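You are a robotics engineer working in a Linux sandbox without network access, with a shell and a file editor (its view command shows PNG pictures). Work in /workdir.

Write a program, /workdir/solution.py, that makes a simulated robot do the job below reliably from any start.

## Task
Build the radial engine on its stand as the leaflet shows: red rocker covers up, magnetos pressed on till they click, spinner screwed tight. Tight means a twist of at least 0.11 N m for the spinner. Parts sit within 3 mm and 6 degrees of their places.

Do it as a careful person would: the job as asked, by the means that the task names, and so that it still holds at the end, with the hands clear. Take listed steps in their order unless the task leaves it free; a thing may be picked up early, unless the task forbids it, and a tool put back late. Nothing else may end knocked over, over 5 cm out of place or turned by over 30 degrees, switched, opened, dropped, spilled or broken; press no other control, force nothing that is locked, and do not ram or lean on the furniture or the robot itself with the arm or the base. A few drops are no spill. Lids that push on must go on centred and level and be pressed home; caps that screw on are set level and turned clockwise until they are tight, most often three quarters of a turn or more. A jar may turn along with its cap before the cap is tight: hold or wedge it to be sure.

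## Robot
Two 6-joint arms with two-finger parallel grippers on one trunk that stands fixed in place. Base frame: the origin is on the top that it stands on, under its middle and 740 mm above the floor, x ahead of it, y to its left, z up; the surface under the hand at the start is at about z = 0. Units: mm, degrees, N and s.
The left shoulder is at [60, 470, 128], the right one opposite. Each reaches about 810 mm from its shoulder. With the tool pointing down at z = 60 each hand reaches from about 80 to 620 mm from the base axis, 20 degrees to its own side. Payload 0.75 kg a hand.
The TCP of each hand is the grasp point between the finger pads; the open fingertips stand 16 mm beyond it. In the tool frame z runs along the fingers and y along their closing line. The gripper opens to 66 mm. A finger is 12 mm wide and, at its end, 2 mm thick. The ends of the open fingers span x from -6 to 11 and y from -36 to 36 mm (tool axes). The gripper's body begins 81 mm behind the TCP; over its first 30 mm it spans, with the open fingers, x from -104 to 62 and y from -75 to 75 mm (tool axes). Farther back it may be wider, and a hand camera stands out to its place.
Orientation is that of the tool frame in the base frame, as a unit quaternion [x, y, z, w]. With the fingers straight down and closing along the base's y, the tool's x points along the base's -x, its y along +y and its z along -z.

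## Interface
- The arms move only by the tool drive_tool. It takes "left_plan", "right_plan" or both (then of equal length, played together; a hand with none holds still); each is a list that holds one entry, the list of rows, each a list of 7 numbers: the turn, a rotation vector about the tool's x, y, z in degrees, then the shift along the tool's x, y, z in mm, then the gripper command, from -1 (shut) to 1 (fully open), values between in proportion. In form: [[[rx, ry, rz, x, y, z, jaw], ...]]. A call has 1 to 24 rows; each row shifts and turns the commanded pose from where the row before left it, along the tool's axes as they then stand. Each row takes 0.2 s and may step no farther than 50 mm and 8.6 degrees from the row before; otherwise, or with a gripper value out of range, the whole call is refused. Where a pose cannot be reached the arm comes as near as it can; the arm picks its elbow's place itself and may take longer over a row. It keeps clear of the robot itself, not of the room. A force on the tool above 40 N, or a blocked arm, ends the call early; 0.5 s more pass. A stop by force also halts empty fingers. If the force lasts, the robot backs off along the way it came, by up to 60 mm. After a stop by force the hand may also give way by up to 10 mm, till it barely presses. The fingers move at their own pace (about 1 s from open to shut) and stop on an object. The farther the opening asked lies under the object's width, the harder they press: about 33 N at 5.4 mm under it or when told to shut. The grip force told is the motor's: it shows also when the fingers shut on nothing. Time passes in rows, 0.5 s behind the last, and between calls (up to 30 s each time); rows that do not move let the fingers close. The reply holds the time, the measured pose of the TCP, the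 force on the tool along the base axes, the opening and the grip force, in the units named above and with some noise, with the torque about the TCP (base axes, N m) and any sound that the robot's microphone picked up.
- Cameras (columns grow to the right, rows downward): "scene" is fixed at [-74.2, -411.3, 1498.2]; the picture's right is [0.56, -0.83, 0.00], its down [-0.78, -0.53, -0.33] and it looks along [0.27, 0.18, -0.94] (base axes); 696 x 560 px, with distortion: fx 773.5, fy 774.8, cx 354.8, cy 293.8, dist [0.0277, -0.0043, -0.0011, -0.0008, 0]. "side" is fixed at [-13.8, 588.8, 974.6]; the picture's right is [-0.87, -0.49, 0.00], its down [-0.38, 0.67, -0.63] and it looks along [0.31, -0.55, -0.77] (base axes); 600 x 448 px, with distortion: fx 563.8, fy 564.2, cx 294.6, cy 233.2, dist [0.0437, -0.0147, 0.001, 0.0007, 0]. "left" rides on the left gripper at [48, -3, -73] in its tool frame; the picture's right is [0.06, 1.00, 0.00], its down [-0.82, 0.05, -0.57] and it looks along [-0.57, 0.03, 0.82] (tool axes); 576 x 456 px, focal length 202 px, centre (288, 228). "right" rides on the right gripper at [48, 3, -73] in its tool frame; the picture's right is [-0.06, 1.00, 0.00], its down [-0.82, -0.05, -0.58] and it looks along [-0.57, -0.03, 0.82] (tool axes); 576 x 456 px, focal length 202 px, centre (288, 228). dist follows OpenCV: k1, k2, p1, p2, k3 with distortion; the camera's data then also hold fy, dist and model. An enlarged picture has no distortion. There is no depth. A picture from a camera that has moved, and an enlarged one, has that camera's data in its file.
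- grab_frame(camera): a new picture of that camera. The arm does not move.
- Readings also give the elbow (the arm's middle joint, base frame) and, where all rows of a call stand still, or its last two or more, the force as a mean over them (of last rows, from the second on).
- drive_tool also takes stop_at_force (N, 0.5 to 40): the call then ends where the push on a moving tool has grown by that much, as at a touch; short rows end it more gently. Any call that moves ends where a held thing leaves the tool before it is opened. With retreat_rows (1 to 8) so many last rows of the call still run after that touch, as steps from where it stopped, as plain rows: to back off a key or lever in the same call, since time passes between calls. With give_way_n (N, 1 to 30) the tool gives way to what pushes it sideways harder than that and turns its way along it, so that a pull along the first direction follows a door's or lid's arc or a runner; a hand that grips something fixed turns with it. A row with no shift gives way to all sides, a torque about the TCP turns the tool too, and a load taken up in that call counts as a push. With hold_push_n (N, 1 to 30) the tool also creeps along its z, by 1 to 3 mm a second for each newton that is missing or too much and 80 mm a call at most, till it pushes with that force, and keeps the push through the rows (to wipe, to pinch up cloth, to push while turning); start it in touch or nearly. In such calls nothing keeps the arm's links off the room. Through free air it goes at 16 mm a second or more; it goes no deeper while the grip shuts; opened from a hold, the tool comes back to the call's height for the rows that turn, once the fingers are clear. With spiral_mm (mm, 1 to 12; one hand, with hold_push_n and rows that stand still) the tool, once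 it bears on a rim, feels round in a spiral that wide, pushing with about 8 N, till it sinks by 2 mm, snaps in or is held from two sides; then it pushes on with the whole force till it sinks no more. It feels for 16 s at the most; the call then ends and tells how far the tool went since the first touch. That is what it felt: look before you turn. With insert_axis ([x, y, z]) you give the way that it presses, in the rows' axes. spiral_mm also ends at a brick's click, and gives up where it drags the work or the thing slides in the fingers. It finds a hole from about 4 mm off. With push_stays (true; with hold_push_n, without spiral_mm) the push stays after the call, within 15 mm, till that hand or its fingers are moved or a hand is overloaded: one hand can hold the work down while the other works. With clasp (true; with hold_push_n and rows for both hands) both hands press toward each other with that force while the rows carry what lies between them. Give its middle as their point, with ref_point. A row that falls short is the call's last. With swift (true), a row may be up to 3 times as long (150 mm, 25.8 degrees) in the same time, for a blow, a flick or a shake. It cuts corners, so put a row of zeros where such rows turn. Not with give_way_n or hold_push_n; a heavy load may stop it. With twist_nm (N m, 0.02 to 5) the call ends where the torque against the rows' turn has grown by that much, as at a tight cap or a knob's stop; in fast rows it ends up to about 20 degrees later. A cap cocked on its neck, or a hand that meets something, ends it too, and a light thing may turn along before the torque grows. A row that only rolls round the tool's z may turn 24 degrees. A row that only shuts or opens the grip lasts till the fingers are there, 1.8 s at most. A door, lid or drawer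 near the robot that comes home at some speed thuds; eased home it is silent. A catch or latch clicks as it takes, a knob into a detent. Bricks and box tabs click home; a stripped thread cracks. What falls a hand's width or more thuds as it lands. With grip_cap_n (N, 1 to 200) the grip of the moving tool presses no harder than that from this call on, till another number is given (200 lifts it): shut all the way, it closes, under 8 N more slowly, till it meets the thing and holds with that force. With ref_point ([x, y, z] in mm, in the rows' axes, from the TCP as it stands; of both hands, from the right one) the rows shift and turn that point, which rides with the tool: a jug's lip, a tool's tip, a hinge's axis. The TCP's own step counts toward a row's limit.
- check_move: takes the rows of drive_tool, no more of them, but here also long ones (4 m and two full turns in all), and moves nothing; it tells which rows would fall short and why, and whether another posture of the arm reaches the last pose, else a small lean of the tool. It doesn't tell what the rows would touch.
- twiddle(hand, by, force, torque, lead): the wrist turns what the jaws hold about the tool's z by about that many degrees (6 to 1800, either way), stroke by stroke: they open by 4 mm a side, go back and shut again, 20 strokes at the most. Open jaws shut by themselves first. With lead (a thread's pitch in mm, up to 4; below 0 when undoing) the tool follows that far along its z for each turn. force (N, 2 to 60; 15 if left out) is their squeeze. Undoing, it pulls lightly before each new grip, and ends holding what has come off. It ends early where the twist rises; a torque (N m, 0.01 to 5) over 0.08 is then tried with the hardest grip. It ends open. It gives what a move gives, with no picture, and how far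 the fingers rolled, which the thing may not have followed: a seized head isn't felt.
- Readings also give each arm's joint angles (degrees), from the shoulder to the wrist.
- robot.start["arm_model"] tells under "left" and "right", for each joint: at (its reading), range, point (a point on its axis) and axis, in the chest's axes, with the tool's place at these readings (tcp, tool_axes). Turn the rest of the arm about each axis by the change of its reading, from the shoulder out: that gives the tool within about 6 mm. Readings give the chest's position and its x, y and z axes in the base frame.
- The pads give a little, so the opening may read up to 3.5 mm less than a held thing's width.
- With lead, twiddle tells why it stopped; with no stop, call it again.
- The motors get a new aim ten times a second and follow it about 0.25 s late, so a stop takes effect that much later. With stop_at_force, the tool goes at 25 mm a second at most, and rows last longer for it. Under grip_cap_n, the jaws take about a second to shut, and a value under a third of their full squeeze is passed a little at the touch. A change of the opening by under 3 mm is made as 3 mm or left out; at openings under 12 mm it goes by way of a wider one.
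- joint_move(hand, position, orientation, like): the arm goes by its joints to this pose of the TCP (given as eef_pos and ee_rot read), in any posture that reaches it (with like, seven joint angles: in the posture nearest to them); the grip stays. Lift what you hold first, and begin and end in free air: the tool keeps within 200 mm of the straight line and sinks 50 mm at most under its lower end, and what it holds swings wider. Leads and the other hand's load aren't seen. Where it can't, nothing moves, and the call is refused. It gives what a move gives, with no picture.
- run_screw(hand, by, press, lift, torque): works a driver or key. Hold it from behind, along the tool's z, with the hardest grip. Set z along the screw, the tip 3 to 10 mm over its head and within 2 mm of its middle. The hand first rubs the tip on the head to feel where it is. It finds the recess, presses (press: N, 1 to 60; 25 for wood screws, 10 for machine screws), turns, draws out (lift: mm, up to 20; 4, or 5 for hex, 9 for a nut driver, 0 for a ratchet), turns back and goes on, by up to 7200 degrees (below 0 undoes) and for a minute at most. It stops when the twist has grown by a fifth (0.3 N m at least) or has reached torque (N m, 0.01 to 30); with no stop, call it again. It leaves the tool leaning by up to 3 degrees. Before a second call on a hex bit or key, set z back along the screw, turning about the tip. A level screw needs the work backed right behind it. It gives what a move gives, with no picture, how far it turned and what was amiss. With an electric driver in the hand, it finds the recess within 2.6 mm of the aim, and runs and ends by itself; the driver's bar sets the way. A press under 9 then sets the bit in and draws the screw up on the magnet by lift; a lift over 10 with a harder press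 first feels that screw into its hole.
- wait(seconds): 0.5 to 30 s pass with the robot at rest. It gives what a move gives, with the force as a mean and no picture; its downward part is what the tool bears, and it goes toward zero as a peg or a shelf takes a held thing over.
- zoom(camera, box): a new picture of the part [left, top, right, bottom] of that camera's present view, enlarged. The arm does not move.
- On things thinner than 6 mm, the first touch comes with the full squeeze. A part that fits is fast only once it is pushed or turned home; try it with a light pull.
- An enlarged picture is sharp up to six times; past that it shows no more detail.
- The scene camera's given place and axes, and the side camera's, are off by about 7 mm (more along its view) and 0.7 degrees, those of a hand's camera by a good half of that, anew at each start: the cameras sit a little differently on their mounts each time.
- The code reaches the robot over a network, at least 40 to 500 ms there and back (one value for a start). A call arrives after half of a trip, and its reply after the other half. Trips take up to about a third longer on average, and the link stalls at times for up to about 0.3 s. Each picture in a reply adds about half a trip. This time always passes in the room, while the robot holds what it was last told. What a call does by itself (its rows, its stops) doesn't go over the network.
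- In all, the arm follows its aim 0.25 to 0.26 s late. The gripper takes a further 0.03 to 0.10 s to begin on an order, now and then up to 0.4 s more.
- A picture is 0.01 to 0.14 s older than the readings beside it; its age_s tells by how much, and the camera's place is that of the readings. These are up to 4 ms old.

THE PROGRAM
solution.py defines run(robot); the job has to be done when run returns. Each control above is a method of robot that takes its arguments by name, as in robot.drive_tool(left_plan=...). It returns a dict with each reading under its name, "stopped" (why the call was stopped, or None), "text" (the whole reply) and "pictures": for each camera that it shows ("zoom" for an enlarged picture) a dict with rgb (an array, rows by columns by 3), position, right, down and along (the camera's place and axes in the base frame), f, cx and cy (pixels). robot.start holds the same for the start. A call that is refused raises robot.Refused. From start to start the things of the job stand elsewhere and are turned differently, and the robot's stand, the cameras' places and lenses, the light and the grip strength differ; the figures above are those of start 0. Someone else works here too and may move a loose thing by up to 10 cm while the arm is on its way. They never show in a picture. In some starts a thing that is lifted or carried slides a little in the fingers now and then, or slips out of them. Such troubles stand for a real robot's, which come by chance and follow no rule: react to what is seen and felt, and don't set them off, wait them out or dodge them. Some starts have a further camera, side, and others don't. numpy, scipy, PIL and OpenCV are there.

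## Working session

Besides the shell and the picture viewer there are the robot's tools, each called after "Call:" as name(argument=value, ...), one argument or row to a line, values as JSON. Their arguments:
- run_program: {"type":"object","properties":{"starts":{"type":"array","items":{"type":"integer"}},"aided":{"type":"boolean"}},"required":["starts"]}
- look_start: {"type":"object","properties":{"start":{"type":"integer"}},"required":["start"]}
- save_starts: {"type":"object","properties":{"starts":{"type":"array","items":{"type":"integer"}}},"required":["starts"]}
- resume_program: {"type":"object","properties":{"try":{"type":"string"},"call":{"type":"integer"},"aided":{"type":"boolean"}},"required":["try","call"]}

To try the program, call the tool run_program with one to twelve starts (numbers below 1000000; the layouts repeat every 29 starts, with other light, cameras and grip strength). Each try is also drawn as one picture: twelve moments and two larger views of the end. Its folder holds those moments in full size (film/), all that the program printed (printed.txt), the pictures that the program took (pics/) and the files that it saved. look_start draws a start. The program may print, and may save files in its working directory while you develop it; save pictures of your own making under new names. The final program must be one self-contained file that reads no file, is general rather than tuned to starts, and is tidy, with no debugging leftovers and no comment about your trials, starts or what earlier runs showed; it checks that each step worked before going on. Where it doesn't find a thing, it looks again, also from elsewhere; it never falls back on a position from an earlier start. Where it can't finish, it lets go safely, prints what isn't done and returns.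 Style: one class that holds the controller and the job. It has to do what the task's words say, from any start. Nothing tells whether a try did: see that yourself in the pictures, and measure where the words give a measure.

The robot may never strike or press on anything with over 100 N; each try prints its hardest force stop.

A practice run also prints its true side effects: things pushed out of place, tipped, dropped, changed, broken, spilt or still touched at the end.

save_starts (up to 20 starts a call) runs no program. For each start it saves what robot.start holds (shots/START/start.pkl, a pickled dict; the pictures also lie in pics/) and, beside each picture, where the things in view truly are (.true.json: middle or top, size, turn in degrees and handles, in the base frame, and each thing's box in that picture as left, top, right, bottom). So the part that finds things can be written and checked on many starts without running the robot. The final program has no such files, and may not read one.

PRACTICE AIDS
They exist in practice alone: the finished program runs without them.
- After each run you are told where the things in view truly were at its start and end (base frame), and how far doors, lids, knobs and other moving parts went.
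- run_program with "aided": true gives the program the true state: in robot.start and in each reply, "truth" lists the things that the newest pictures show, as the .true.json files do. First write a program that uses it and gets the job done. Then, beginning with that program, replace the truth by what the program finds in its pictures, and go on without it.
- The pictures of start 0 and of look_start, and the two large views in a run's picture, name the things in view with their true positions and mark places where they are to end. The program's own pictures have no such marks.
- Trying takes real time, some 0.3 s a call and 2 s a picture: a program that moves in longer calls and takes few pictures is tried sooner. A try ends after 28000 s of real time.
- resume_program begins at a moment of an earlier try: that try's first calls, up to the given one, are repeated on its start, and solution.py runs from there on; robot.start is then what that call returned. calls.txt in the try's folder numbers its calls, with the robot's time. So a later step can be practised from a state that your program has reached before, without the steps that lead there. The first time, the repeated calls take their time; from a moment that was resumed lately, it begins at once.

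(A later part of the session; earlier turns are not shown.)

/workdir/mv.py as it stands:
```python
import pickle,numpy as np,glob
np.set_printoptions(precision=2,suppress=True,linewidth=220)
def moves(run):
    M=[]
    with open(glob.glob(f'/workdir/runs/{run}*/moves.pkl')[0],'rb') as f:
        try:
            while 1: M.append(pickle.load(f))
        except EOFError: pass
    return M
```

```bash
cd /workdir; grep -v "^  \[" runs/015*/printed.txt | cut -c1-130
```

```text
== checkpoint start call 13 t 18.5 real 13
ring cost 2.4 tool z [-0.24  0.   -0.97] yaw 90 spin -165
at part [ 0.69 -0.65 -0.3 ]
width 14.4 28.6
in hand [-0.45 -0.17  0.23  0.05  0.06 -0.06]
  to [ 0.   0.  13.2] [-1.24  0.19 11.06 -0.16  0.85 -0.33] [-4.8, -6.5, -1.0] 14.4 47.6
  to [0 0 9] [-1.28  0.51  8.95 -0.16  1.   -0.42] [-2.6, -4.3, 1.7] 14.4 48.6
  to [0 0 9] [ 0.92 -0.44  9.25 -0.32  0.54 -0.13] [2.3, 4.2, -2.7] 14.4 49.6
  to [0 0 9] [ 0.47 -0.27  9.34 -0.32  0.48 -0.61] [1.8, 1.9, -3.7] 14.4 50.5
  to [0 0 9] [ 0.57 -0.27  9.35 -0.32  0.48 -0.61] [2.2, 1.6, -3.6] 14.4 51.5
  to [0 0 9] [ 0.   -0.11  9.46 -0.31  0.24 -1.23] [0.8, 1.8, -2.1] 14.4 52.4
  to [0. 0. 7.] [ 0.84  0.61  7.35 -0.07  0.56 -0.62] [-2.1, -3.8, 1.1] 14.4 53.3
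  to [0.  0.  4.9] [ 0.69  0.63  6.86 -0.    0.65 -0.55] [-1.3, -0.9, 3.6] 14.4 54.2
  to [0.  0.  3.4] [ 0.48  0.58  5.12  0.09  0.9  -0.5 ] [-1.5, -1.9, 2.1] 14.4 55.1
  to [0.  0.  1.9] [ 0.16 -0.16  2.94 -0.39  0.6  -0.21] [3.6, 6.6, 0.4] 14.4 56.1
  to [ 0.2 -0.2  0.4] [-0.15  0.5   0.42 -0.29  0.67 -0.29] [-3.6, -4.9, 1.0] 14.4 57.0
left [-0.32 -0.08 -0.87  0.07  0.14  0.  ] [1.0, 0.1, -7.7] 21.5 61.4
== checkpoint 0 call 45 t 61.4 real 56
drum cost 2.4 tool z [ 0. -0. -1.] yaw -90 spin 75
at part [ 0.52 -0.33  0.31]
width 20.7 28.8
in hand [-1.24 -0.03 -0.3  -0.56 -0.43  0.29]
  to [  0.    0.  108.9] [ -0.17   0.05 108.12  -0.27  -0.06   0.16] [6.5, 6.0, 3.3] 20.7 84.1
  to [  0   0 106] [ -0.85  -0.19 105.62  -0.27  -0.06   0.05] [5.2, 5.2, 3.3] 20.7 85.0
  to [  0   0 106] [ -0.55   0.84 105.55   0.12  -0.19   0.05] [3.3, 3.3, 2.0] 20.7 86.0
  to [  0   0 106] [ -0.78  -0.31 103.82  -0.16  -0.03   0.05] [7.0, 6.6, 3.3] 20.7 86.9
  to [  0   0 106] [ -0.89  -0.56 105.23  -0.02  -0.11   0.16] [5.8, 5.2, -1.9] 20.7 87.8
  to [  0   0 106] [  0.57  -0.9  105.83   0.23  -0.16   0.05] [5.8, 5.3, -0.9] 20.7 88.7
  to [  0   0 106] [  0.01   0.28 106.07   0.53   0.04   0.05] [1.8, 2.1, -1.4] 20.7 89.7
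  to [  0.    0.  103.6] [  0.09   0.33 105.57   0.53   0.04   0.05] [-2.1, -0.5, 3.6] 20.7 90.6
  to [  0.    0.  102.1] [  0.18   0.27 102.64  -0.     0.25   0.05] [1.7, 0.1, 3.6] 20.7 91.5
  to [  0.    0.  100.1] [  0.38  -0.19 100.43   0.03   0.14   0.05] [5.6, 4.5, 4.2] 20.7 92.5
  to [ 0.4 -0.2 93.4] [ 0.54  0.5  96.06  0.28  0.09  0.06] [3.3, 2.8, 4.2] 20.7 93.4
  to [ 0.5  0.5 91.9] [ 0.71 -0.21 90.61 -0.48  0.24  0.06] [-6.3, -6.1, -2.2] 20.7 94.3
  to [ 0.6 -0.2 83.6] [ 0.72  0.27 89.55  0.06  0.03  0.06] [5.2, 5.3, 11.1] 20.7 95.2
NOT HOME
left [ 0.18 -0.26 -0.33 -0.08 -0.16  0.  ] [0.4, 0.8, -7.2] 28.9 98.8
== checkpoint 1 call 77 t 98.8 real 88
cylinder cost 3.3 tool z [-0.03  0.14 -0.99] yaw 104 spin 0
at part [0.47 0.07 0.32]
width 27.0 29.3
in hand [-0.42 -0.03  0.02  0.17 -0.1   0.75]
  to [ 1.4  0.  23. ] [ 1.46  0.9  23.18  0.18 -0.3  -0.43] [0.4, -0.4, 4.6] 27.0 123.5
  to [ 1.4  0.  22. ] [ 1.79 -0.21 22.89 -0.01 -0.45 -0.07] [5.3, 5.3, 0.5] 27.0 124.4
  to [ 1.4  0.  20.2] [ 1.93 -0.17 21.16 -0.03 -0.33 -0.07] [0.5, -0.1, 3.2] 27.0 125.3
  to [ 1.4  0.  18.5] [ 1.94  0.15 20.06 -0.03 -0.33 -0.07] [0.7, 0.1, 4.7] 27.0 126.2
  to [ 1.4  0.  17.4] [ 2.1   0.46 17.74 -0.16 -0.23 -0.06] [-0.3, -0.5, 3.3] 27.0 127.2
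  to [-0.6  0.  15.1] [-0.2   0.25 15.4  -0.38 -0.15  0.19] [8.7, 4.9, 1.8] 27.0 128.1
  to [-0.6  0.  12.8] [-0.3  -0.24 12.85 -0.54  0.06  0.09] [-4.8, -3.7, 1.6] 27.0 129.0
  to [-0.6  0.  10.4] [-0.24 -0.64 10.59 -0.81  0.27 -0.02] [-7.5, -5.1, 0.8] 27.0 130.0
  to [-0.2 -0.5  3.7] [ 0.43  0.05  5.99 -0.28 -0.13  0.08] [5.5, 3.6, 2.5] 27.0 131.1
  to [0.4 0.  2.2] [-0.24 -0.57  0.   -0.68  0.16 -0.  ] [-9.0, -6.8, -1.0] 27.0 132.0
left [-0.47 -0.4  -0.32 -0.19  0.17 -0.  ] [1.3, 1.9, -7.2] 34.0 136.4
== checkpoint 2 call 106 t 136.4 real 126
cylinder cost 3.3 tool z [-0.07  0.3  -0.95] yaw -76 spin 0
at part [ 0.25 -0.41  0.48]
width 27.0 29.1
in hand [-1.34  0.1   0.11  0.29 -0.02  0.82]
  to [ 1.4  0.  22. ] [ 1.59  0.22 20.38  0.25 -0.18 -0.12] [-0.4, -0.9, -1.1] 27.0 168.6
  to [ 1.4  0.  17.8] [ 1.02  0.28 16.54  0.31  0.29  0.13] [-6.9, -6.6, 0.4] 27.0 169.9
  to [-0.6  0.  14.1] [-0.76  0.46 10.21  0.34  0.53 -0.2 ] [15.8, 14.0, -0.5] 27.0 170.9
  to [-0.6  0.5  3.4] [-0.9   0.3   5.05  0.39 -0.1  -0.13] [3.9, 2.8, 2.5] 27.0 172.1
  to [-0.6  0.3  1.9] [-0.66  0.46  1.93  0.46  0.13 -0.1 ] [-3.7, -3.2, 1.7] 27.0 173.0
  to [-0.6  0.5 -0.5] [-0.72  0.54 -0.29  0.42  0.38 -0.1 ] [-8.9, -9.2, 2.8] 27.0 174.0
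left [-0.62  0.13 -0.33 -0.03  0.05 -0.1 ] [1.8, 1.7, -6.8] 34.0 178.1
== checkpoint 3 call 134 t 178.1 real 161
cylinder cost 1.1 tool z [-0.07  0.3  -0.95] yaw -76 spin 0
at part [-0.64 -0.24  0.03]
width 27.0 28.5
in hand [ 0.11  0.07  0.34  0.15 -0.3   0.47]
  to [ 1.4  0.  22.9] [ 1.3  -1.09 24.7   0.04  0.19 -0.05] [1.7, 2.9, 1.1] 27.0 213.2
  to [ 1.4  0.  22.3] [ 1.47 -0.77 22.5   0.04  0.01 -0.13] [4.8, 6.4, 0.8] 27.0 214.1
  to [ 1.4  0.  22. ] [ 1.28 -0.77 21.4   0.04  0.01 -0.13] [7.4, 8.3, 1.4] 27.0 215.1
  to [ 1.4  0.  22. ] [ 2.17 -0.72 20.8   0.12 -0.23 -0.15] [2.8, 4.5, 0.7] 27.0 216.0
  to [ 1.4  0.  22. ] [ 2.57 -0.45 22.22  0.07 -0.47  0.02] [9.8, 15.0, -1.1] 27.0 217.0
  to [ 1.4  0.  22. ] [ 1.83 -0.39 22.32 -0.01 -0.39  0.04] [8.6, 11.1, -2.8] 27.0 218.0
  to [ 1.4  0.  22. ] [ 1.56  0.15 20.61  0.07 -0.47  0.02] [6.5, 8.9, -0.2] 27.0 218.9
  to [ 1.4  0.  17.9] [ 0.66  0.27 17.08  0.38  0.02 -0.02] [-6.0, -8.5, -0.5] 27.0 220.1
  to [-0.6  0.  14.6] [ 0.62 -0.52 15.89  0.15 -0.07  0.02] [5.8, 9.0, 2.4] 27.0 221.0
  to [-0.6  0.  13.4] [ 0.1  -0.55 14.89  0.04  0.01 -0.13] [5.8, 8.8, 0.8] 27.0 221.9
  to [-0.6  0.  11.9] [ 0.24 -0.57 13.89 -0.03 -0.07 -0.12] [5.9, 7.6, 4.3] 27.0 222.8
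  to [-0.6  0.  10.4] [ 0.14 -0.26 12.79 -0.01 -0.07  0.04] [4.5, 6.7, 3.3] 27.0 223.8
  to [-0.6  0.   8.9] [-0.43  0.16  7.77  0.22  0.35 -0.07] [-5.3, -7.4, 0.8] 27.0 224.7
  to [-0.4  0.2  2. ] [ 0.07 -0.03  2.68  0.16 -0.07  0.02] [4.6, 6.3, 2.2] 27.0 225.7
  to [ 0.1 -0.1  0.2] [-0.4  -0.07  0.57  0.31  0.09 -0.  ] [-6.1, -10.1, 1.2] 27.0 226.7
  to [-0.4 -0.1 -1.5] [-0.29 -0.27  0.47  0.31  0.09 -0.  ] [-1.9, -2.5, 7.6] 27.0 227.7
  to [-0.3 -0.3 -3. ] [-0.22 -0.29  0.47  0.22  0.18 -0.07] [-6.2, -9.2, 6.3] 27.0 228.6
  to [-0.2 -0.3 -4.5] [-0.26 -0.36  0.46  0.3   0.27 -0.08] [-8.6, -12.1, 8.5] 27.0 229.5
NOT HOME
left [-0.21 -0.    0.03 -0.48  0.07 -0.16] [0.7, 1.6, -6.9] 34.0 233.5
== checkpoint 4 call 180 t 233.5 real 211
cylinder cost 2.8 tool z [-0.07  0.3  -0.95] yaw -76 spin 0
at part [-0.23 -0.62 -0.01]
width 27.0 29.0
in hand [-1.46  0.2   0.4   0.23  0.25  1.15]
  to [ 1.4  0.  22. ] [ 1.01 -1.01 22.12  0.13  0.04 -0.32] [-2.3, -4.9, 1.1] 27.0 265.0
  to [ 1.4  0.  22. ] [ 0.8   0.48 21.07  0.61  0.12 -0.33] [0.0, -1.2, -3.2] 27.0 266.0
  to [ 1.4  0.  22. ] [ 0.81  0.81 21.26  0.75  0.16 -0.09] [-0.9, -1.0, -2.9] 27.0 266.9
  to [ 1.4  0.  22. ] [ 1.01  0.21 21.38  0.54  0.08 -0.06] [0.1, -0.9, -4.1] 27.0 267.8
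  to [ 1.4  0.  18.9] [ 1.41 -1.46 20.32  0.14  0.05 -0.21] [4.8, 8.8, 1.2] 27.0 268.7
  to [ 1.4  0.  17.8] [ 1.54 -1.75 19.74 -0.03 -0.14 -0.19] [3.8, 6.8, 0.5] 27.0 269.7
  to [ 1.4  0.  16.3] [ 1.6  -1.88 19.45 -0.17 -0.08 -0.16] [3.2, 7.0, 1.7] 27.0 270.6
  to [ 1.4  0.  14.8] [ 1.85 -0.98 16.45 -0.22 -0.22 -0.04] [4.4, 9.2, 1.2] 27.0 271.6
  to [-0.6  0.  13.9] [ 1.75 -1.38 16.44 -0.21 -0.08 -0.41] [-6.6, -8.9, 6.9] 27.0 272.5
  to [-0.6  0.  12.4] [ 1.83 -1.6  16.43 -0.2  -0.2  -0.63] [-7.2, -8.3, 9.2] 27.0 273.5
  to [-0.6  0.  10.9] [-0.32 -0.54 11.94 -0.37  0.19 -0.01] [4.7, 7.8, 0.7] 27.0 274.4
  to [-0.3 -0.5  5. ] [-0.38  0.17  4.35  0.43  0.36 -0.03] [-4.4, -9.2, -0.2] 27.0 275.5
  to [-0.3  0.1  2. ] [-0.12 -0.09  2.24  0.54  0.4  -0.04] [-3.6, -6.2, 1.3] 27.0 276.4
  to [-0.1 -0.1 -0.1] [-0.12 -0.43  1.34  0.34  0.35 -0.64] [-2.4, -2.3, 7.1] 27.0 277.4
  to [-0.1 -0.2 -1.6] [-0.26 -0.5   0.42  0.49  0.29 -0.66] [-6.7, -10.6, 5.1] 27.0 278.4
  to [-0.2 -0.3 -3.1] [-0.28 -0.65  0.42  0.45  0.29 -0.91] [-7.5, -12.7, 10.2] 27.0 279.3
  to [-0.2 -0.3 -4.6] [-0.4  -0.69  0.31  0.48  0.42 -1.14] [-7.6, -12.9, 11.3] 27.0 280.2
left [ 0.18 -0.15 -0.33  0.23 -0.97 -0.74] [1.2, -0.1, -6.3] 34.0 284.2
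== checkpoint 5 call 218 t 284.2 real 259
cylinder cost 1.7 tool z [-0.07  0.3  -0.95] yaw -76 spin 0
at part [-0.46  0.01 -0.77]
width 27.0 29.4
in hand [ 1.47 -0.02  0.46 -0.41 -0.27 -0.  ]
  to [ 1.4  0.  24.4] [ 2.48  1.16 23.72  0.65 -0.4  -0.08] [-3.3, -4.0, 1.9] 27.0 318.8
  to [ 1.4  0.  22. ] [ 1.84 -0.01 21.44  0.54 -0.29 -0.06] [-2.5, -3.4, 2.4] 27.0 319.8
  to [ 1.4  0.  18.8] [ 1.57 -0.31 19.1   0.54 -0.54 -0.65] [-1.4, -1.0, 3.9] 27.0 320.7
  to [ 1.4  0.  16.7] [ 1.67 -0.01 17.35  0.47 -0.19 -0.51] [4.6, 7.5, 1.6] 27.0 321.6
  to [-0.6  0.  14.8] [ 0.08  0.36 14.15  0.71  0.   -0.54] [-0.7, -1.4, 3.0] 27.0 322.5
  to [-0.6  0.  11.6] [-0.05 -0.34 13.25  0.69 -0.   -0.65] [-1.2, -1.2, 9.6] 27.0 323.4
  to [-0.6  0.  10.1] [ 0.03 -0.37 13.15  0.68  0.11 -0.76] [-6.2, -3.7, 15.9] 27.0 324.4
  to [-0.6  0.   8.6] [ 0.02 -0.28 12.96  0.67  0.21 -0.87] [-7.0, -5.1, 18.2] 27.0 325.3
BLOCKED
  to [ 1.4  0.  24.9] [ 1.5   0.2  24.69  0.24 -0.44 -0.05] [-1.1, -0.7, 3.6] 27.0 331.6
  to [ 1.4  0.  22. ] [ 0.82  0.1  22.99  0.08 -0.55 -0.27] [-0.7, 0.5, 4.2] 27.0 332.5
  to [ 1.4  0.  22. ] [ 1.07  0.32 21.97  0.38 -0.56  0.16] [-1.1, -1.0, 1.7] 27.0 333.5
  to [ 1.4  0.  19.3] [ 1.93 -0.89 19.74  0.11 -1.02 -0.51] [0.1, -0.2, 3.7] 27.0 334.5
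  to [ 1.4  0.  16.8] [ 1.92  0.38 16.56  0.12 -0.69 -0.62] [4.3, 7.0, 0.2] 27.0 335.5
  to [-0.6  0.  13.8] [ 0.63  0.61 13.95  0.39 -0.61 -0.42] [-0.7, -1.1, 3.8] 27.0 336.4
  to [-0.6  0.  11.2] [ 0.25 -0.2  12.78  0.3  -0.47 -0.28] [-2.5, 0.4, 7.4] 27.0 337.4
  to [-0.6  0.  10.3] [ 0.17 -0.08 12.68  0.3  -0.47 -0.28] [-4.7, -2.3, 10.4] 27.0 338.3
  to [-0.6  0.   8.8] [ 0.19  0.02 12.58  0.3  -0.47 -0.28] [-4.0, -2.8, 13.8] 27.0 339.2
  to [-0.6  0.   7.3] [ 0.47 -0.01  9.46  0.4  -0.62 -0.31] [-1.8, 0.0, 6.8] 27.0 340.1
  to [0.4 0.1 2.2] [ 0.69  0.61  3.63 -0.01 -0.24 -0.11] [2.5, 1.5, 4.7] 27.0 341.1
  to [0.6 0.6 1. ] [ 1.    0.54  2.23  0.02 -0.24  0.12] [-0.7, -2.5, 0.0] 27.0 342.2
  to [ 0.6  0.5 -0.4] [ 0.39  0.45  1.02 -0.09 -0.24 -0.56] [0.1, -1.0, 4.6] 27.0 343.2
  to [ 0.4  0.6 -1.5] [ 0.86  0.55  0.39  0.2  -0.38 -0.14] [-1.0, -1.3, 1.6] 27.0 344.1
left [ 0.4   0.24 -0.3   0.27 -0.79 -0.13] [0.1, 0.4, -7.1] 34.0 348.6
== checkpoint 6 call 265 t 348.6 real 316
cylinder cost 2.7 tool z [-0.06  0.23 -0.97] yaw 104 spin 0
at part [0.98 0.52 1.74]
width 27.0 28.4
in hand [ 0.25 -0.2   0.7  -0.21 -0.07 -0.19]
  to [ 1.4  0.  26.1] [ 1.29  1.71 26.35  0.34 -0.29  0.02] [-1.6, -1.6, 3.3] 27.0 379.6
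  to [ 1.4  0.  23.7] [ 1.88 -0.32 24.03  0.05 -0.11  0.05] [7.3, 6.5, 0.3] 27.0 380.5
  to [ 1.4  0.  22. ] [ 1.91  0.49 22.55  0.19 -0.33  0.13] [-0.5, -1.0, 2.5] 27.0 381.5
  to [ 1.4  0.  22. ] [ 1.99  0.73 22.24  0.1  -0.28  0.14] [2.1, 2.5, -4.5] 27.0 382.4
  to [ 1.4  0.  22. ] [ 1.8   0.74 22.33  0.03 -0.12 -0.11] [2.3, 1.9, -2.6] 27.0 383.3
  to [ 1.4  0.  22. ] [ 0.4   0.82 23.14  0.12  0.24 -0.06] [7.6, 6.3, -1.1] 27.0 384.3
  to [ 1.4  0.  22. ] [ 1.23  0.95 22.81 -0.11  0.25  0.06] [4.2, 4.9, -2.1] 27.0 385.2
  to [ 1.4  0.  22. ] [ 2.25  1.49 21.33 -0.02 -0.22 -0.1 ] [-3.8, -3.5, -0.4] 27.0 386.1
  to [ 1.4  0.  22. ] [ 1.77 -0.24 21.5  -0.48 -0.08 -0.15] [0.3, 0.3, -3.9] 27.0 387.1
  to [ 1.4  0.  19. ] [ 1.01 -0.39 19.51 -0.47 -0.18  0.36] [-1.5, -0.2, 3.4] 27.0 388.2
  to [ 1.4  0.  16.9] [ 2.23  0.98 17.12 -0.25 -0.72  0.44] [-2.9, -3.5, -0.1] 27.0 389.2
  to [-0.6  0.  14.3] [ 0.31 -0.68 14.96 -0.14 -0.66  0.18] [-1.5, -1.9, 5.4] 27.0 390.1
  to [-0.6  0.  12.2] [ 0.32  0.14 13.56 -0.09 -0.56  0.07] [-0.3, -1.9, 5.5] 27.0 391.0
  to [-0.6  0.  10.8] [ 0.08  0.24 11.87 -0.   -0.63  0.01] [-1.0, -2.6, 6.5] 27.0 391.9
  to [0.  0.2 4.6] [ 0.07  0.59  4.99  0.2  -0.34  0.14] [0.3, -0.4, 4.7] 27.0 393.1
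  to [0.  0.5 2. ] [ 0.41  0.13  3.79  0.05 -0.38  0.16] [0.1, -0.4, 3.9] 27.0 394.0
  to [0.4 0.1 1.1] [ 0.23  0.04  2.99  0.05 -0.38  0.16] [0.1, -0.2, 5.2] 27.0 394.9
  to [ 0.2 -0.  -0.4] [ 0.33  0.44  0.1   0.01 -0.63  0.01] [-0.9, -1.8, 7.5] 27.0 395.9
left [ 0.03  0.2  -0.04 -0.07 -0.02  0.08] [0.6, 0.6, -8.1] 34.0 400.3
== checkpoint 7 call 309 t 400.3 real 365
cylinder cost 1.2 tool z [-0.07  0.3  -0.95] yaw -76 spin 0
at part [-0.21 -0.22  0.06]
width 27.0 29.0
in hand [-2.17  0.45  7.85  1.14  0.02  1.04]
  to [ 1.4  0.  24.4] [ 1.74  0.3  25.62 -0.1  -0.13  0.01] [-0.7, 0.1, 3.8] 27.0 425.7
  to [ 1.4  0.  23.1] [ 1.09  0.28 23.91 -0.24 -0.09  0.14] [-1.6, -0.6, 2.5] 27.0 426.6
  to [ 1.4  0.  22. ] [ 1.    0.38 23.21 -0.3   0.    0.14] [0.6, -0.4, 4.0] 27.0 427.5
  to [ 1.4  0.  22. ] [ 0.96 -0.3  22.6  -0.4  -0.06  0.16] [-1.8, -1.3, 3.0] 27.0 428.4
  to [ 1.4  0.  22. ] [ 0.95 -0.08 22.1  -0.4  -0.06  0.16] [6.0, 3.4, -1.0] 27.0 429.4
  to [ 1.4  0.  19.6] [ 1.41 -0.03 20.29 -0.57 -0.2   0.25] [-4.1, -1.9, 2.6] 27.0 430.5
  to [ 1.4  0.  17.7] [ 1.38  0.21 16.86 -0.93 -0.2   0.67] [-5.3, -2.8, 0.0] 27.0 431.5
  to [-0.6  0.  14.3] [-0.41  2.05 16.59 -0.45  0.27  0.43] [6.8, 1.6, 2.0] 27.0 432.5
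  to [-0.6  0.  12.8] [-0.13  1.51 15.19 -0.36  0.33  0.41] [7.6, 2.0, 1.6] 27.0 433.4
  to [-0.6  0.  11.3] [-0.09  1.57 14.9  -0.16  0.46  0.48] [4.4, 1.4, 5.2] 27.0 434.4
  to [-0.6  0.   9.8] [-0.21 -0.46 10.34 -1.27  0.18  0.15] [-3.9, -2.5, 0.7] 27.0 435.3
  to [-0.2 -0.4  3.4] [-0.09  0.24  5.02 -0.4  -0.24  0.34] [7.5, 4.2, 0.7] 27.0 436.3
  to [-0.1  0.1  1.9] [-0.33 -0.35  1.09 -0.78 -0.09  0.4 ] [-7.1, -3.6, 1.4] 27.0 437.2
  to [-0.3 -0.4 -1.5] [-0.03 -0.3   0.48 -0.89 -0.16  0.32] [-3.3, -2.8, 5.5] 27.0 438.2
left [-0.36 -0.39  0.03 -0.67  0.05  0.34] [-1.1, 0.1, -7.4] 34.0 442.7
== checkpoint 8 call 342 t 442.7 real 407
cover cost 1.2 tool z [-0.  0. -1.] yaw -180 spin 0
at part [ 0.56 -0.46  0.46]
width 57.0 28.7
in hand [ 0.17 -0.88 -0.01 -0.32  0.02 -0.29]
  to [ 0.   0.  86.6] [ 1.16 -0.02 85.15 -0.29 -0.41 -0.04] [-1.8, -1.6, 0.1] 57.0 470.8
  to [ 0.   0.  82.6] [-1.36 -0.38 84.4  -0.23  0.06  0.07] [5.8, 4.9, 3.1] 57.0 471.9
  to [ 0  0 82] [-1.14 -0.38 83.12 -0.12  0.07 -0.15] [5.0, 5.6, 3.3] 57.0 472.9
  to [ 0  0 82] [-0.15 -0.82 81.59 -0.22 -0.06 -0.15] [5.9, 6.5, 2.8] 57.0 473.8
  to [ 0  0 82] [-0.53  0.08 81.61 -0.12  0.07 -0.15] [3.8, 5.1, 1.5] 57.0 474.7
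  to [ 0  0 82] [-0.24  0.57 81.01 -0.12  0.07 -0.04] [5.6, 5.3, 2.9] 57.0 475.6
  to [ 0  0 82] [ 0.44 -0.1  82.63 -0.03  0.31  0.07] [9.6, 10.1, 1.0] 57.0 476.6
  to [ 0.   0.  80.1] [ 0.21  0.35 78.47 -0.31 -0.19  0.08] [-3.8, -4.0, -0.8] 57.0 477.8
  to [ 0.  0. 76.] [ 0.03  0.67 78.29 -0.2  -0.17  0.08] [3.2, 3.1, 4.7] 57.0 478.7
  to [ 0.   0.  74.5] [-0.26  0.14 75.49 -0.34  0.04  0.08] [5.3, 6.2, 3.6] 57.0 479.6
  to [-0.3  0.1 68.5] [-0.41  0.09 70.99 -0.36  0.15  0.08] [3.1, 3.9, 3.4] 57.0 480.7
  to [-0.4  0.1 67. ] [-0.1  -0.21 65.51 -0.74 -0.48  0.09] [-7.9, -7.8, -2.5] 57.0 481.6
  to [-0.1 -0.2 58.5] [-0.39  0.15 64.76 -0.06  0.54  0.08] [5.2, 5.5, 7.3] 57.0 482.5
BLOCKED
  to [ 0.   0.  84.8] [-0.26  0.9  85.67  0.19 -0.19 -0.21] [4.0, 2.8, 4.1] 57.0 488.9
  to [ 0.   0.  83.2] [ 0.53  0.21 83.05  0.08 -0.2  -0.21] [5.0, 5.4, 2.6] 57.0 489.9
  to [ 0  0 82] [-0.62  0.75 81.96  0.07 -0.09  0.13] [-1.8, -1.4, 1.8] 57.0 490.9
  to [ 0  0 82] [ 0.18 -0.95 83.05 -0.06  0.01  0.13] [10.0, 9.6, 1.1] 57.0 492.0
  to [ 0  0 82] [ 0.43  0.13 81.03 -0.03 -0.22  0.02] [-4.8, -4.7, -1.9] 57.0 493.1
  to [ 0.   0.  78.5] [ 0.38  0.27 79.62 -0.14 -0.24  0.13] [-0.9, -1.2, 2.6] 57.0 494.1
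  to [ 0.   0.  77.1] [ 0.27  0.26 78.19 -0.23 -0.48  0.13] [0.0, -0.7, 2.6] 57.0 495.0
  to [ 0.   0.  75.7] [ 0.4   0.15 75.12 -0.14 -0.24  0.13] [9.7, 9.1, 2.6] 57.0 496.0
  to [ 0.4  0.1 68.1] [ 0.52 -0.6  67.73 -0.3   0.09  0.02] [3.4, 4.5, 0.6] 57.0 497.4
  to [ 0.5 -0.6 60.7] [ 0.53 -0.83 64.41 -0.03  0.7   0.02] [5.8, 6.6, 8.2] 57.0 498.3
  to [ 0.5 -0.6 59.2] [ 0.45 -0.73 64.51 -0.04  0.81  0.02] [-5.0, -3.3, 7.6] 57.0 499.2
BLOCKED
  to [ 0.   0.  84.7] [ 0.15  0.32 83.96 -0.24 -0.16  0.07] [-4.4, -4.7, -3.1] 57.0 505.6
  to [ 0  0 82] [-0.26 -0.08 82.44 -0.33 -0.4  -0.04] [-3.3, -3.1, 1.1] 57.0 506.5
  to [ 0.   0.  79.9] [-0.43  0.52 79.92 -0.41 -0.64  0.08] [-3.3, -3.6, -0.7] 57.0 507.5
  to [ 0.   0.  77.4] [-0.76  1.01 78.14  0.18  0.13  0.08] [9.7, 9.8, 2.3] 57.0 508.4
  to [ 0.   0.  75.6] [-0.39  0.55 75.7  -0.   -0.24  0.08] [-1.4, -2.3, -0.2] 57.0 509.5
  to [-0.4  0.5 68.7] [-0.36  0.38 70.41  0.11 -0.22  0.09] [3.6, 4.8, 8.4] 57.0 510.5
  to [-0.4  0.4 67.2] [-0.42  0.4  70.43  0.23 -0.32  0.09] [-9.6, -8.4, 3.7] 57.0 511.4
  to [-0.4  0.4 65.7] [-0.29  0.48 69.5   0.14 -0.45  0.21] [-5.3, -4.4, 3.0] 57.0 512.4
  to [-0.3  0.5 64.2] [-0.29  0.25 65.84 -0.13 -1.06  0.1 ] [-4.6, -2.6, 2.0] 57.0 513.3
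  to [-0.3  0.3 62.7] [-0.13  0.38 64.93 -0.11 -1.29  0.22] [-4.4, -3.8, 2.1] 57.0 514.2
  to [-0.1  0.4 61.2] [-0.24  0.29 61.36  0.47 -0.4  -0.12] [8.9, 9.1, 1.0] 57.0 515.2
  to [-0.2  0.3 54.4] [-0.05  0.06 55.77  0.09 -1.03 -0.12] [-6.8, -5.0, 0.6] 57.0 516.3
  to [-0.   0.1 48.8] [-0.07  0.09 49.11  0.17 -0.79 -0.12] [4.9, 5.1, 3.3] 57.0 517.2
  to [-0.1  0.1 42.1] [ 0.31  0.15 42.84 -0.08 -1.51 -0.11] [-5.8, -5.5, -0.4] 57.0 518.3
  to [ 0.3  0.2 35.8] [ 0.1   0.09 35.76  0.37 -0.53 -0.11] [8.1, 9.1, 0.6] 57.0 519.3
  to [ 0.1  0.1 28.8] [ 0.44  0.09 29.67  0.01 -1.38 -0.1 ] [-3.3, -2.8, 2.0] 57.0 520.4
  to [ 0.4  0.1 22.7] [ 0.25  0.15 25.02  0.19 -1.01 -0.1 ] [1.8, 1.4, 4.3] 57.0 521.3
  to [ 0.3  0.2 21.2] [ 0.53  0.02 21.4   0.12 -1.36 -0.09] [-5.2, -5.7, -0.4] 57.0 522.2
  to [ 0.5  0.  17. ] [ 0.89  0.21 17.84 -0.16 -1.86 -0.2 ] [-5.7, -5.3, -1.6] 57.0 523.2
  to [ 0.6  0.2 15.3] [ 0.72 -0.02 18.44 -0.16 -1.86  0.25] [-2.2, -1.3, -1.8] 57.0 524.1
  to [ 0.6 -0.  13.8] [-0.04  0.27 14.25  0.81 -0.46  0.25] [8.6, 9.0, -0.5] 57.0 525.0
  to [-0.   0.3 11.8] [ 0.24  0.13 13.65  0.83 -0.57  0.38] [-3.8, -3.8, 3.4] 57.0 526.1
  to [ 0.2  0.1 10.3] [ 0.36  0.12 11.31  0.63 -0.83  0.03] [-2.7, -2.2, 1.8] 57.0 527.1
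  to [0.4 0.1 4.3] [ 0.45  0.04  6.15  0.35 -1.33  0.26] [-2.9, -2.9, 3.7] 57.0 528.0
  to [0.5 0.  2.8] [ 0.65  0.26  4.14  0.39 -1.67  0.27] [-2.5, -3.0, 1.8] 57.0 529.0
  to [0.6 0.3 2. ] [ 0.65  0.26  4.04  0.38 -1.67  0.15] [0.6, 0.3, -0.4] 57.0 529.9
  to [0.6 0.3 0.5] [ 0.93 -0.06  2.11  0.3  -1.91  0.16] [-4.1, -3.3, 1.2] 57.0 530.8
  to [ 0.6 -0.1 -0.4] [ 0.81  0.01  1.92  0.3  -1.91  0.16] [3.7, 3.5, -1.4] 57.0 531.7
  to [ 0.6  0.  -1.9] [ 0.8   0.25  1.73  0.42 -2.01  0.16] [-1.7, -1.3, 4.8] 57.0 532.7
  to [ 0.6  0.3 -3.4] [ 0.61 -0.02  0.83  0.44 -2.12  0.16] [-6.4, -6.0, 7.4] 57.0 533.6
NOT HOME
left [ 0.33  0.19  0.56  2.45 -2.51  0.28] [0.9, 0.6, -6.4] 65.1 537.2
== checkpoint 9 call 424 t 537.2 real 527
```

```bash
cd /workdir; python3 - <<'EOF'
from mv import *
M=moves('015')
cats={}
prev=np.zeros(6)
for a,m in zip(M,M[1:]):
    w=np.sign(m['target']-m['q0'])*(np.abs(m['target']-m['q0'])>.02);wp=np.sign(a['target']-a['q0'])*(np.abs(a['target']-a['q0'])>.02)
    if not m['free'] or m['arm']!='right' or np.abs(m['target']-m['q0']).max()>6 or np.abs(a['target']-a['q0']).max()>8: continue
    for j in range(6):
        c='stay<-stay' if w[j]==0 and wp[j]==0 else 'stay<-move' if w[j]==0 else 'move<-stay' if wp[j]==0 else 'cont' if w[j]==wp[j] else 'rev'
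        cats.setdefault((j,c),[]).append((m['q']-m['target'])[j]*(w[j] or wp[j] or 1))
for k in sorted(cats): v=np.array(cats[k]);print(k,len(v),'mean %.3f sd %.3f'%(v.mean(),v.std()))
print(M[-1]['lag'].T)
i=[k for k,m in enumerate(M) if 379<m['t']<389]
for k in i: m=M[k];print(m['t'],'want',m['target']-m['q0'],'got',m['q']-m['q0'],'aim-q',m['aim']-m['q'])
EOF
```

```text
(0, 'cont') 17 mean -0.023 sd 0.086
(0, 'move<-stay') 7 mean -0.089 sd 0.140
(0, 'rev') 9 mean 0.004 sd 0.154
(0, 'stay<-move') 22 mean 0.019 sd 0.103
(0, 'stay<-stay') 54 mean 0.015 sd 0.094
(1, 'cont') 38 mean 0.042 sd 0.199
(1, 'move<-stay') 16 mean -0.033 sd 0.243
(1, 'rev') 6 mean -0.008 sd 0.183
(1, 'stay<-move') 18 mean 0.027 sd 0.042
(1, 'stay<-stay') 31 mean -0.013 sd 0.054
(2, 'cont') 27 mean -0.037 sd 0.349
(2, 'move<-stay') 20 mean -0.018 sd 0.198
(2, 'rev') 3 mean -0.166 sd 0.228
(2, 'stay<-move') 27 mean 0.051 sd 0.107
(2, 'stay<-stay') 32 mean -0.003 sd 0.100
(3, 'cont') 32 mean -0.000 sd 0.185
(3, 'move<-stay') 22 mean 0.079 sd 0.252
(3, 'rev') 9 mean 0.018 sd 0.146
(3, 'stay<-move') 21 mean 0.007 sd 0.088
(3, 'stay<-stay') 25 mean 0.012 sd 0.108
(4, 'cont') 46 mean -0.009 sd 0.235
(4, 'move<-stay') 18 mean -0.005 sd 0.283
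(4, 'rev') 3 mean 0.121 sd 0.107
(4, 'stay<-move') 19 mean -0.033 sd 0.141
(4, 'stay<-stay') 23 mean -0.017 sd 0.154
(5, 'cont') 46 mean -0.018 sd 0.235
(5, 'move<-stay') 20 mean 0.012 sd 0.232
(5, 'rev') 12 mean -0.117 sd 0.181
(5, 'stay<-move') 16 mean -0.045 sd 0.110
(5, 'stay<-stay') 15 mean -0.087 sd 0.155
[[ 0.17 -0.31 -0.28 -0.04  0.13  0.33]
 [ 0.21  0.64  0.28  0.13  0.09  0.19]]
379.6 want [ 0.    0.38  0.   -0.39 -0.22  0.  ] got [-0.11  0.37  0.03 -0.64 -0.49  0.02] aim-q [ 0.12  0.36 -0.08 -0.32  0.21  0.31]
380.5 want [ 0.    0.    0.61  0.56 -0.74 -0.31] got [ 0.05 -0.04  0.57  0.48 -0.54 -0.28] aim-q [-0.04 -0.58  0.3   0.02 -0.13  0.25]
381.5 want [ 0.    0.34  0.    0.   -0.24  0.  ] got [ 0.01  0.28 -0.03 -0.26 -0.12  0.04] aim-q [-0.01  0.42 -0.    0.05 -0.15  0.28]
382.4 want [0.   0.   0.   0.22 0.   0.  ] got [-0.13  0.03  0.04  0.18 -0.06 -0.24] aim-q [ 0.13 -0.62 -0.07  0.03  0.06  0.55]
383.3 want [0.  0.  0.  0.3 0.  0. ] got [-0.05 -0.06  0.07  0.13 -0.14  0.13] aim-q [ 0.05 -0.53 -0.1   0.18  0.14  0.19]
384.3 want [ 0.    0.    0.    0.27  0.   -0.31] got [ 0.04 -0.06 -0.04  0.14 -0.25 -0.11] aim-q [-0.03 -0.52  0.01  0.22  0.25  0.06]
385.2 want [ 0.    0.    0.21  0.1   0.   -0.11] got [-0.26 -0.02  0.09  0.37  0.09 -0.57] aim-q [ 0.27 -0.57  0.4  -0.14 -0.09  0.59]
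386.1 want [ 0.4   0.12  0.   -0.55  0.    0.75] got [ 0.05  0.24 -0.02 -0.45  0.12  0.46] aim-q [ 0.45  0.28  0.06 -0.51 -0.12  0.73]
387.1 want [ 0.    0.    0.    0.56  0.   -0.54] got [ 0.   -0.02  0.01  0.58  0.11 -0.22] aim-q [ 0.25 -0.63  0.03 -0.01 -0.11  0.08]
388.2 want [ 0.    0.4   0.    0.   -0.23 -0.4 ] got [ 0.06  0.39 -0.03  0.08 -0.21 -0.54] aim-q [ 0.19  0.34  0.06 -0.32 -0.09  0.39]
```

```bash
cd /workdir && ls && wc -l src/*.py harness.py && cat src/a_geometry.py src/d_kinds.py
```

```text
__pycache__
ba.py
dev.py
engine.py
fits
geo.py
harness.py
mk.sh
models.py
mont.py
mv.py
pics
plot.py
runs
sf.py
shots
showlog.py
solution.py
src
start0
stats.py
t1.py
t2.py
t3.py
t4.py
t5.py
t6.py
t7.py
v
   71 src/a_geometry.py
  165 src/b_shapes.py
  188 src/c_vision.py
   52 src/d_kinds.py
  318 src/e_core.py
   69 src/f_plan.py
  115 src/g_job.py
  101 harness.py
 1079 total
"""Builds the model radial engine on its stand, in the order of its leaflet.

The parts are found by their colours, then measured by fitting the edges of their shapes to pictures
of the hand cameras. One Kalman filter holds the places of all parts together with the errors of the
arms and of their cameras, so that every picture also calibrates the arm that took it.
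Poses are 4 x 4 matrices in mm; angles are in degrees, except in six-number twists (radians).
"""
import itertools
from types import SimpleNamespace as Record

import cv2
import numpy as np
from scipy.spatial import ConvexHull
from scipy.spatial.transform import Rotation


# ---------------------------------------------------------------- poses

def frame(axes, origin=(0, 0, 0)):
    pose = np.eye(4)
    pose[:3, :3], pose[:3, 3] = axes, origin
    return pose


def shift(x=0.0, y=0.0, z=0.0):
    return frame(np.eye(3), (x, y, z))


def twist(six):
    return frame(cv2.Rodrigues(np.array(six[3:], float))[0], six[:3])


def untwist(pose):
    return np.r_[pose[:3, 3], Rotation.from_matrix(pose[:3, :3]).as_rotvec()]


def turn(axis, degrees):
    six = np.zeros(6)
    six[3 + "xyz".index(axis)] = np.radians(degrees)
    return twist(six)


def inverse(pose):
    return frame(pose[:3, :3].T, -pose[:3, :3].T @ pose[:3, 3])


def moved(pose, points):
    return np.asarray(points, float) @ pose[:3, :3].T + pose[:3, 3]


def heading(pose):
    return np.degrees(np.arctan2(pose[1, 0], pose[0, 0]))


def lean(pose):
    return np.degrees(np.arccos(np.clip(pose[2, 2], -1, 1)))


def wrapped(degrees, period=360.0):
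    return (degrees + period / 2) % period - period / 2


def squared_up(axes):
    u, _, v = np.linalg.svd(np.array(axes, float).T)
    return u @ v


def spread(across, along, tilt, spin):
    """Covariance of a twist from standard deviations in mm and degrees."""
    return np.diag(np.r_[across, across, along, np.radians([tilt, tilt, spin])] ** 2)



# ---------------------------------------------------------------- the parts, and how they are held

PAD = np.array([3.5, 0, 12])
DOWN = turn("y", 180)
ROUND = range(0, 360, 15)


def hold(point, yaw, tilt, roll=0):
    """The tool's pose with its pads at a point. At yaw 0 the camera is on the side of -x, and a tilt lowers it."""
    return shift(*point) @ turn("z", yaw) @ turn("y", -tilt) @ turn("x", roll) @ DOWN @ shift(*-PAD)


def upright_holds(height, yaws=(0,), tilts=(0, 8, -8, 16, -16, -24, 24)):
    return [(hold((0, 0, height), yaw, tilt), abs(tilt) / 10) for yaw in yaws for tilt in tilts]


def kind(solids, size_doubt, width=0, holds=(), round_=True, least_score=0.2, pitch=0):
    return Record(solids=solids, size_doubt=size_doubt, width=width, holds=holds, round=round_, least_score=least_score, pitch=pitch)


KINDS = {
    "stand": kind(stand_solids, 0.001, round_=False),
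    "ring": kind(ring_solids, 0.002, 14, [(hold((0, side * 66, 7.5), 0, 0, -side * roll), roll / 10)
                                          for side in (-1, 1) for roll in (10, 14, 18)]),
    "drum": kind(drum_solids, 0.003, 22, upright_holds(19)),
    "cylinder": kind(cylinder_solids, 0.003, 27, [(hold((-4, 0, 11), yaw, tilt), cost) for yaw, tilt, cost in (
        (0, -18, 0), (0, -24, 0.3), (180, 8, 1), (180, 14, 1.5))], False),
    "cover": kind(cover_solids, 0.002, 58, upright_holds(15, (90, 270), (0, -8, 8)), False),
    "magneto": kind(magneto_solids, 0.004, 16, upright_holds(15)),
    "planet": kind(planet_solids, 0.004, 15, upright_holds(7), pitch=360 / 16),
    "sun": kind(sun_solids, 0.004, 16, upright_holds(18), pitch=360 / 19),
    "nose": kind(nose_solids, 0.003, 58, upright_holds(8)),
    "propeller": kind(propeller_solids, 0.004, 30, upright_holds(8, (0, 180)), False),
    "spinner": kind(spinner_solids, 0.005, 30, upright_holds(9)),
}


def hand_solids(opening):
    """The room that a hand takes up, in the tool's axes: its fingers, its body and its camera."""
    fingers = [corners + [0, side * opening / 2, 0] for side in (-1, 1) for corners, _ in finger_solids(side)]
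    camera = moved(shift(48, 0, -73) @ turn("y", -35), block([-22, 22], [-25, 25], [-30, 2]))
    return fingers + [block([-104, 62], [-75, 75], [-81, -200]), block([-30, 30], [-30, 30], [-75, -81]), camera]


class Stuck(Exception):
    """A step cannot be finished."""


class Bump(Stuck):
    """A move through free air was stopped."""
```

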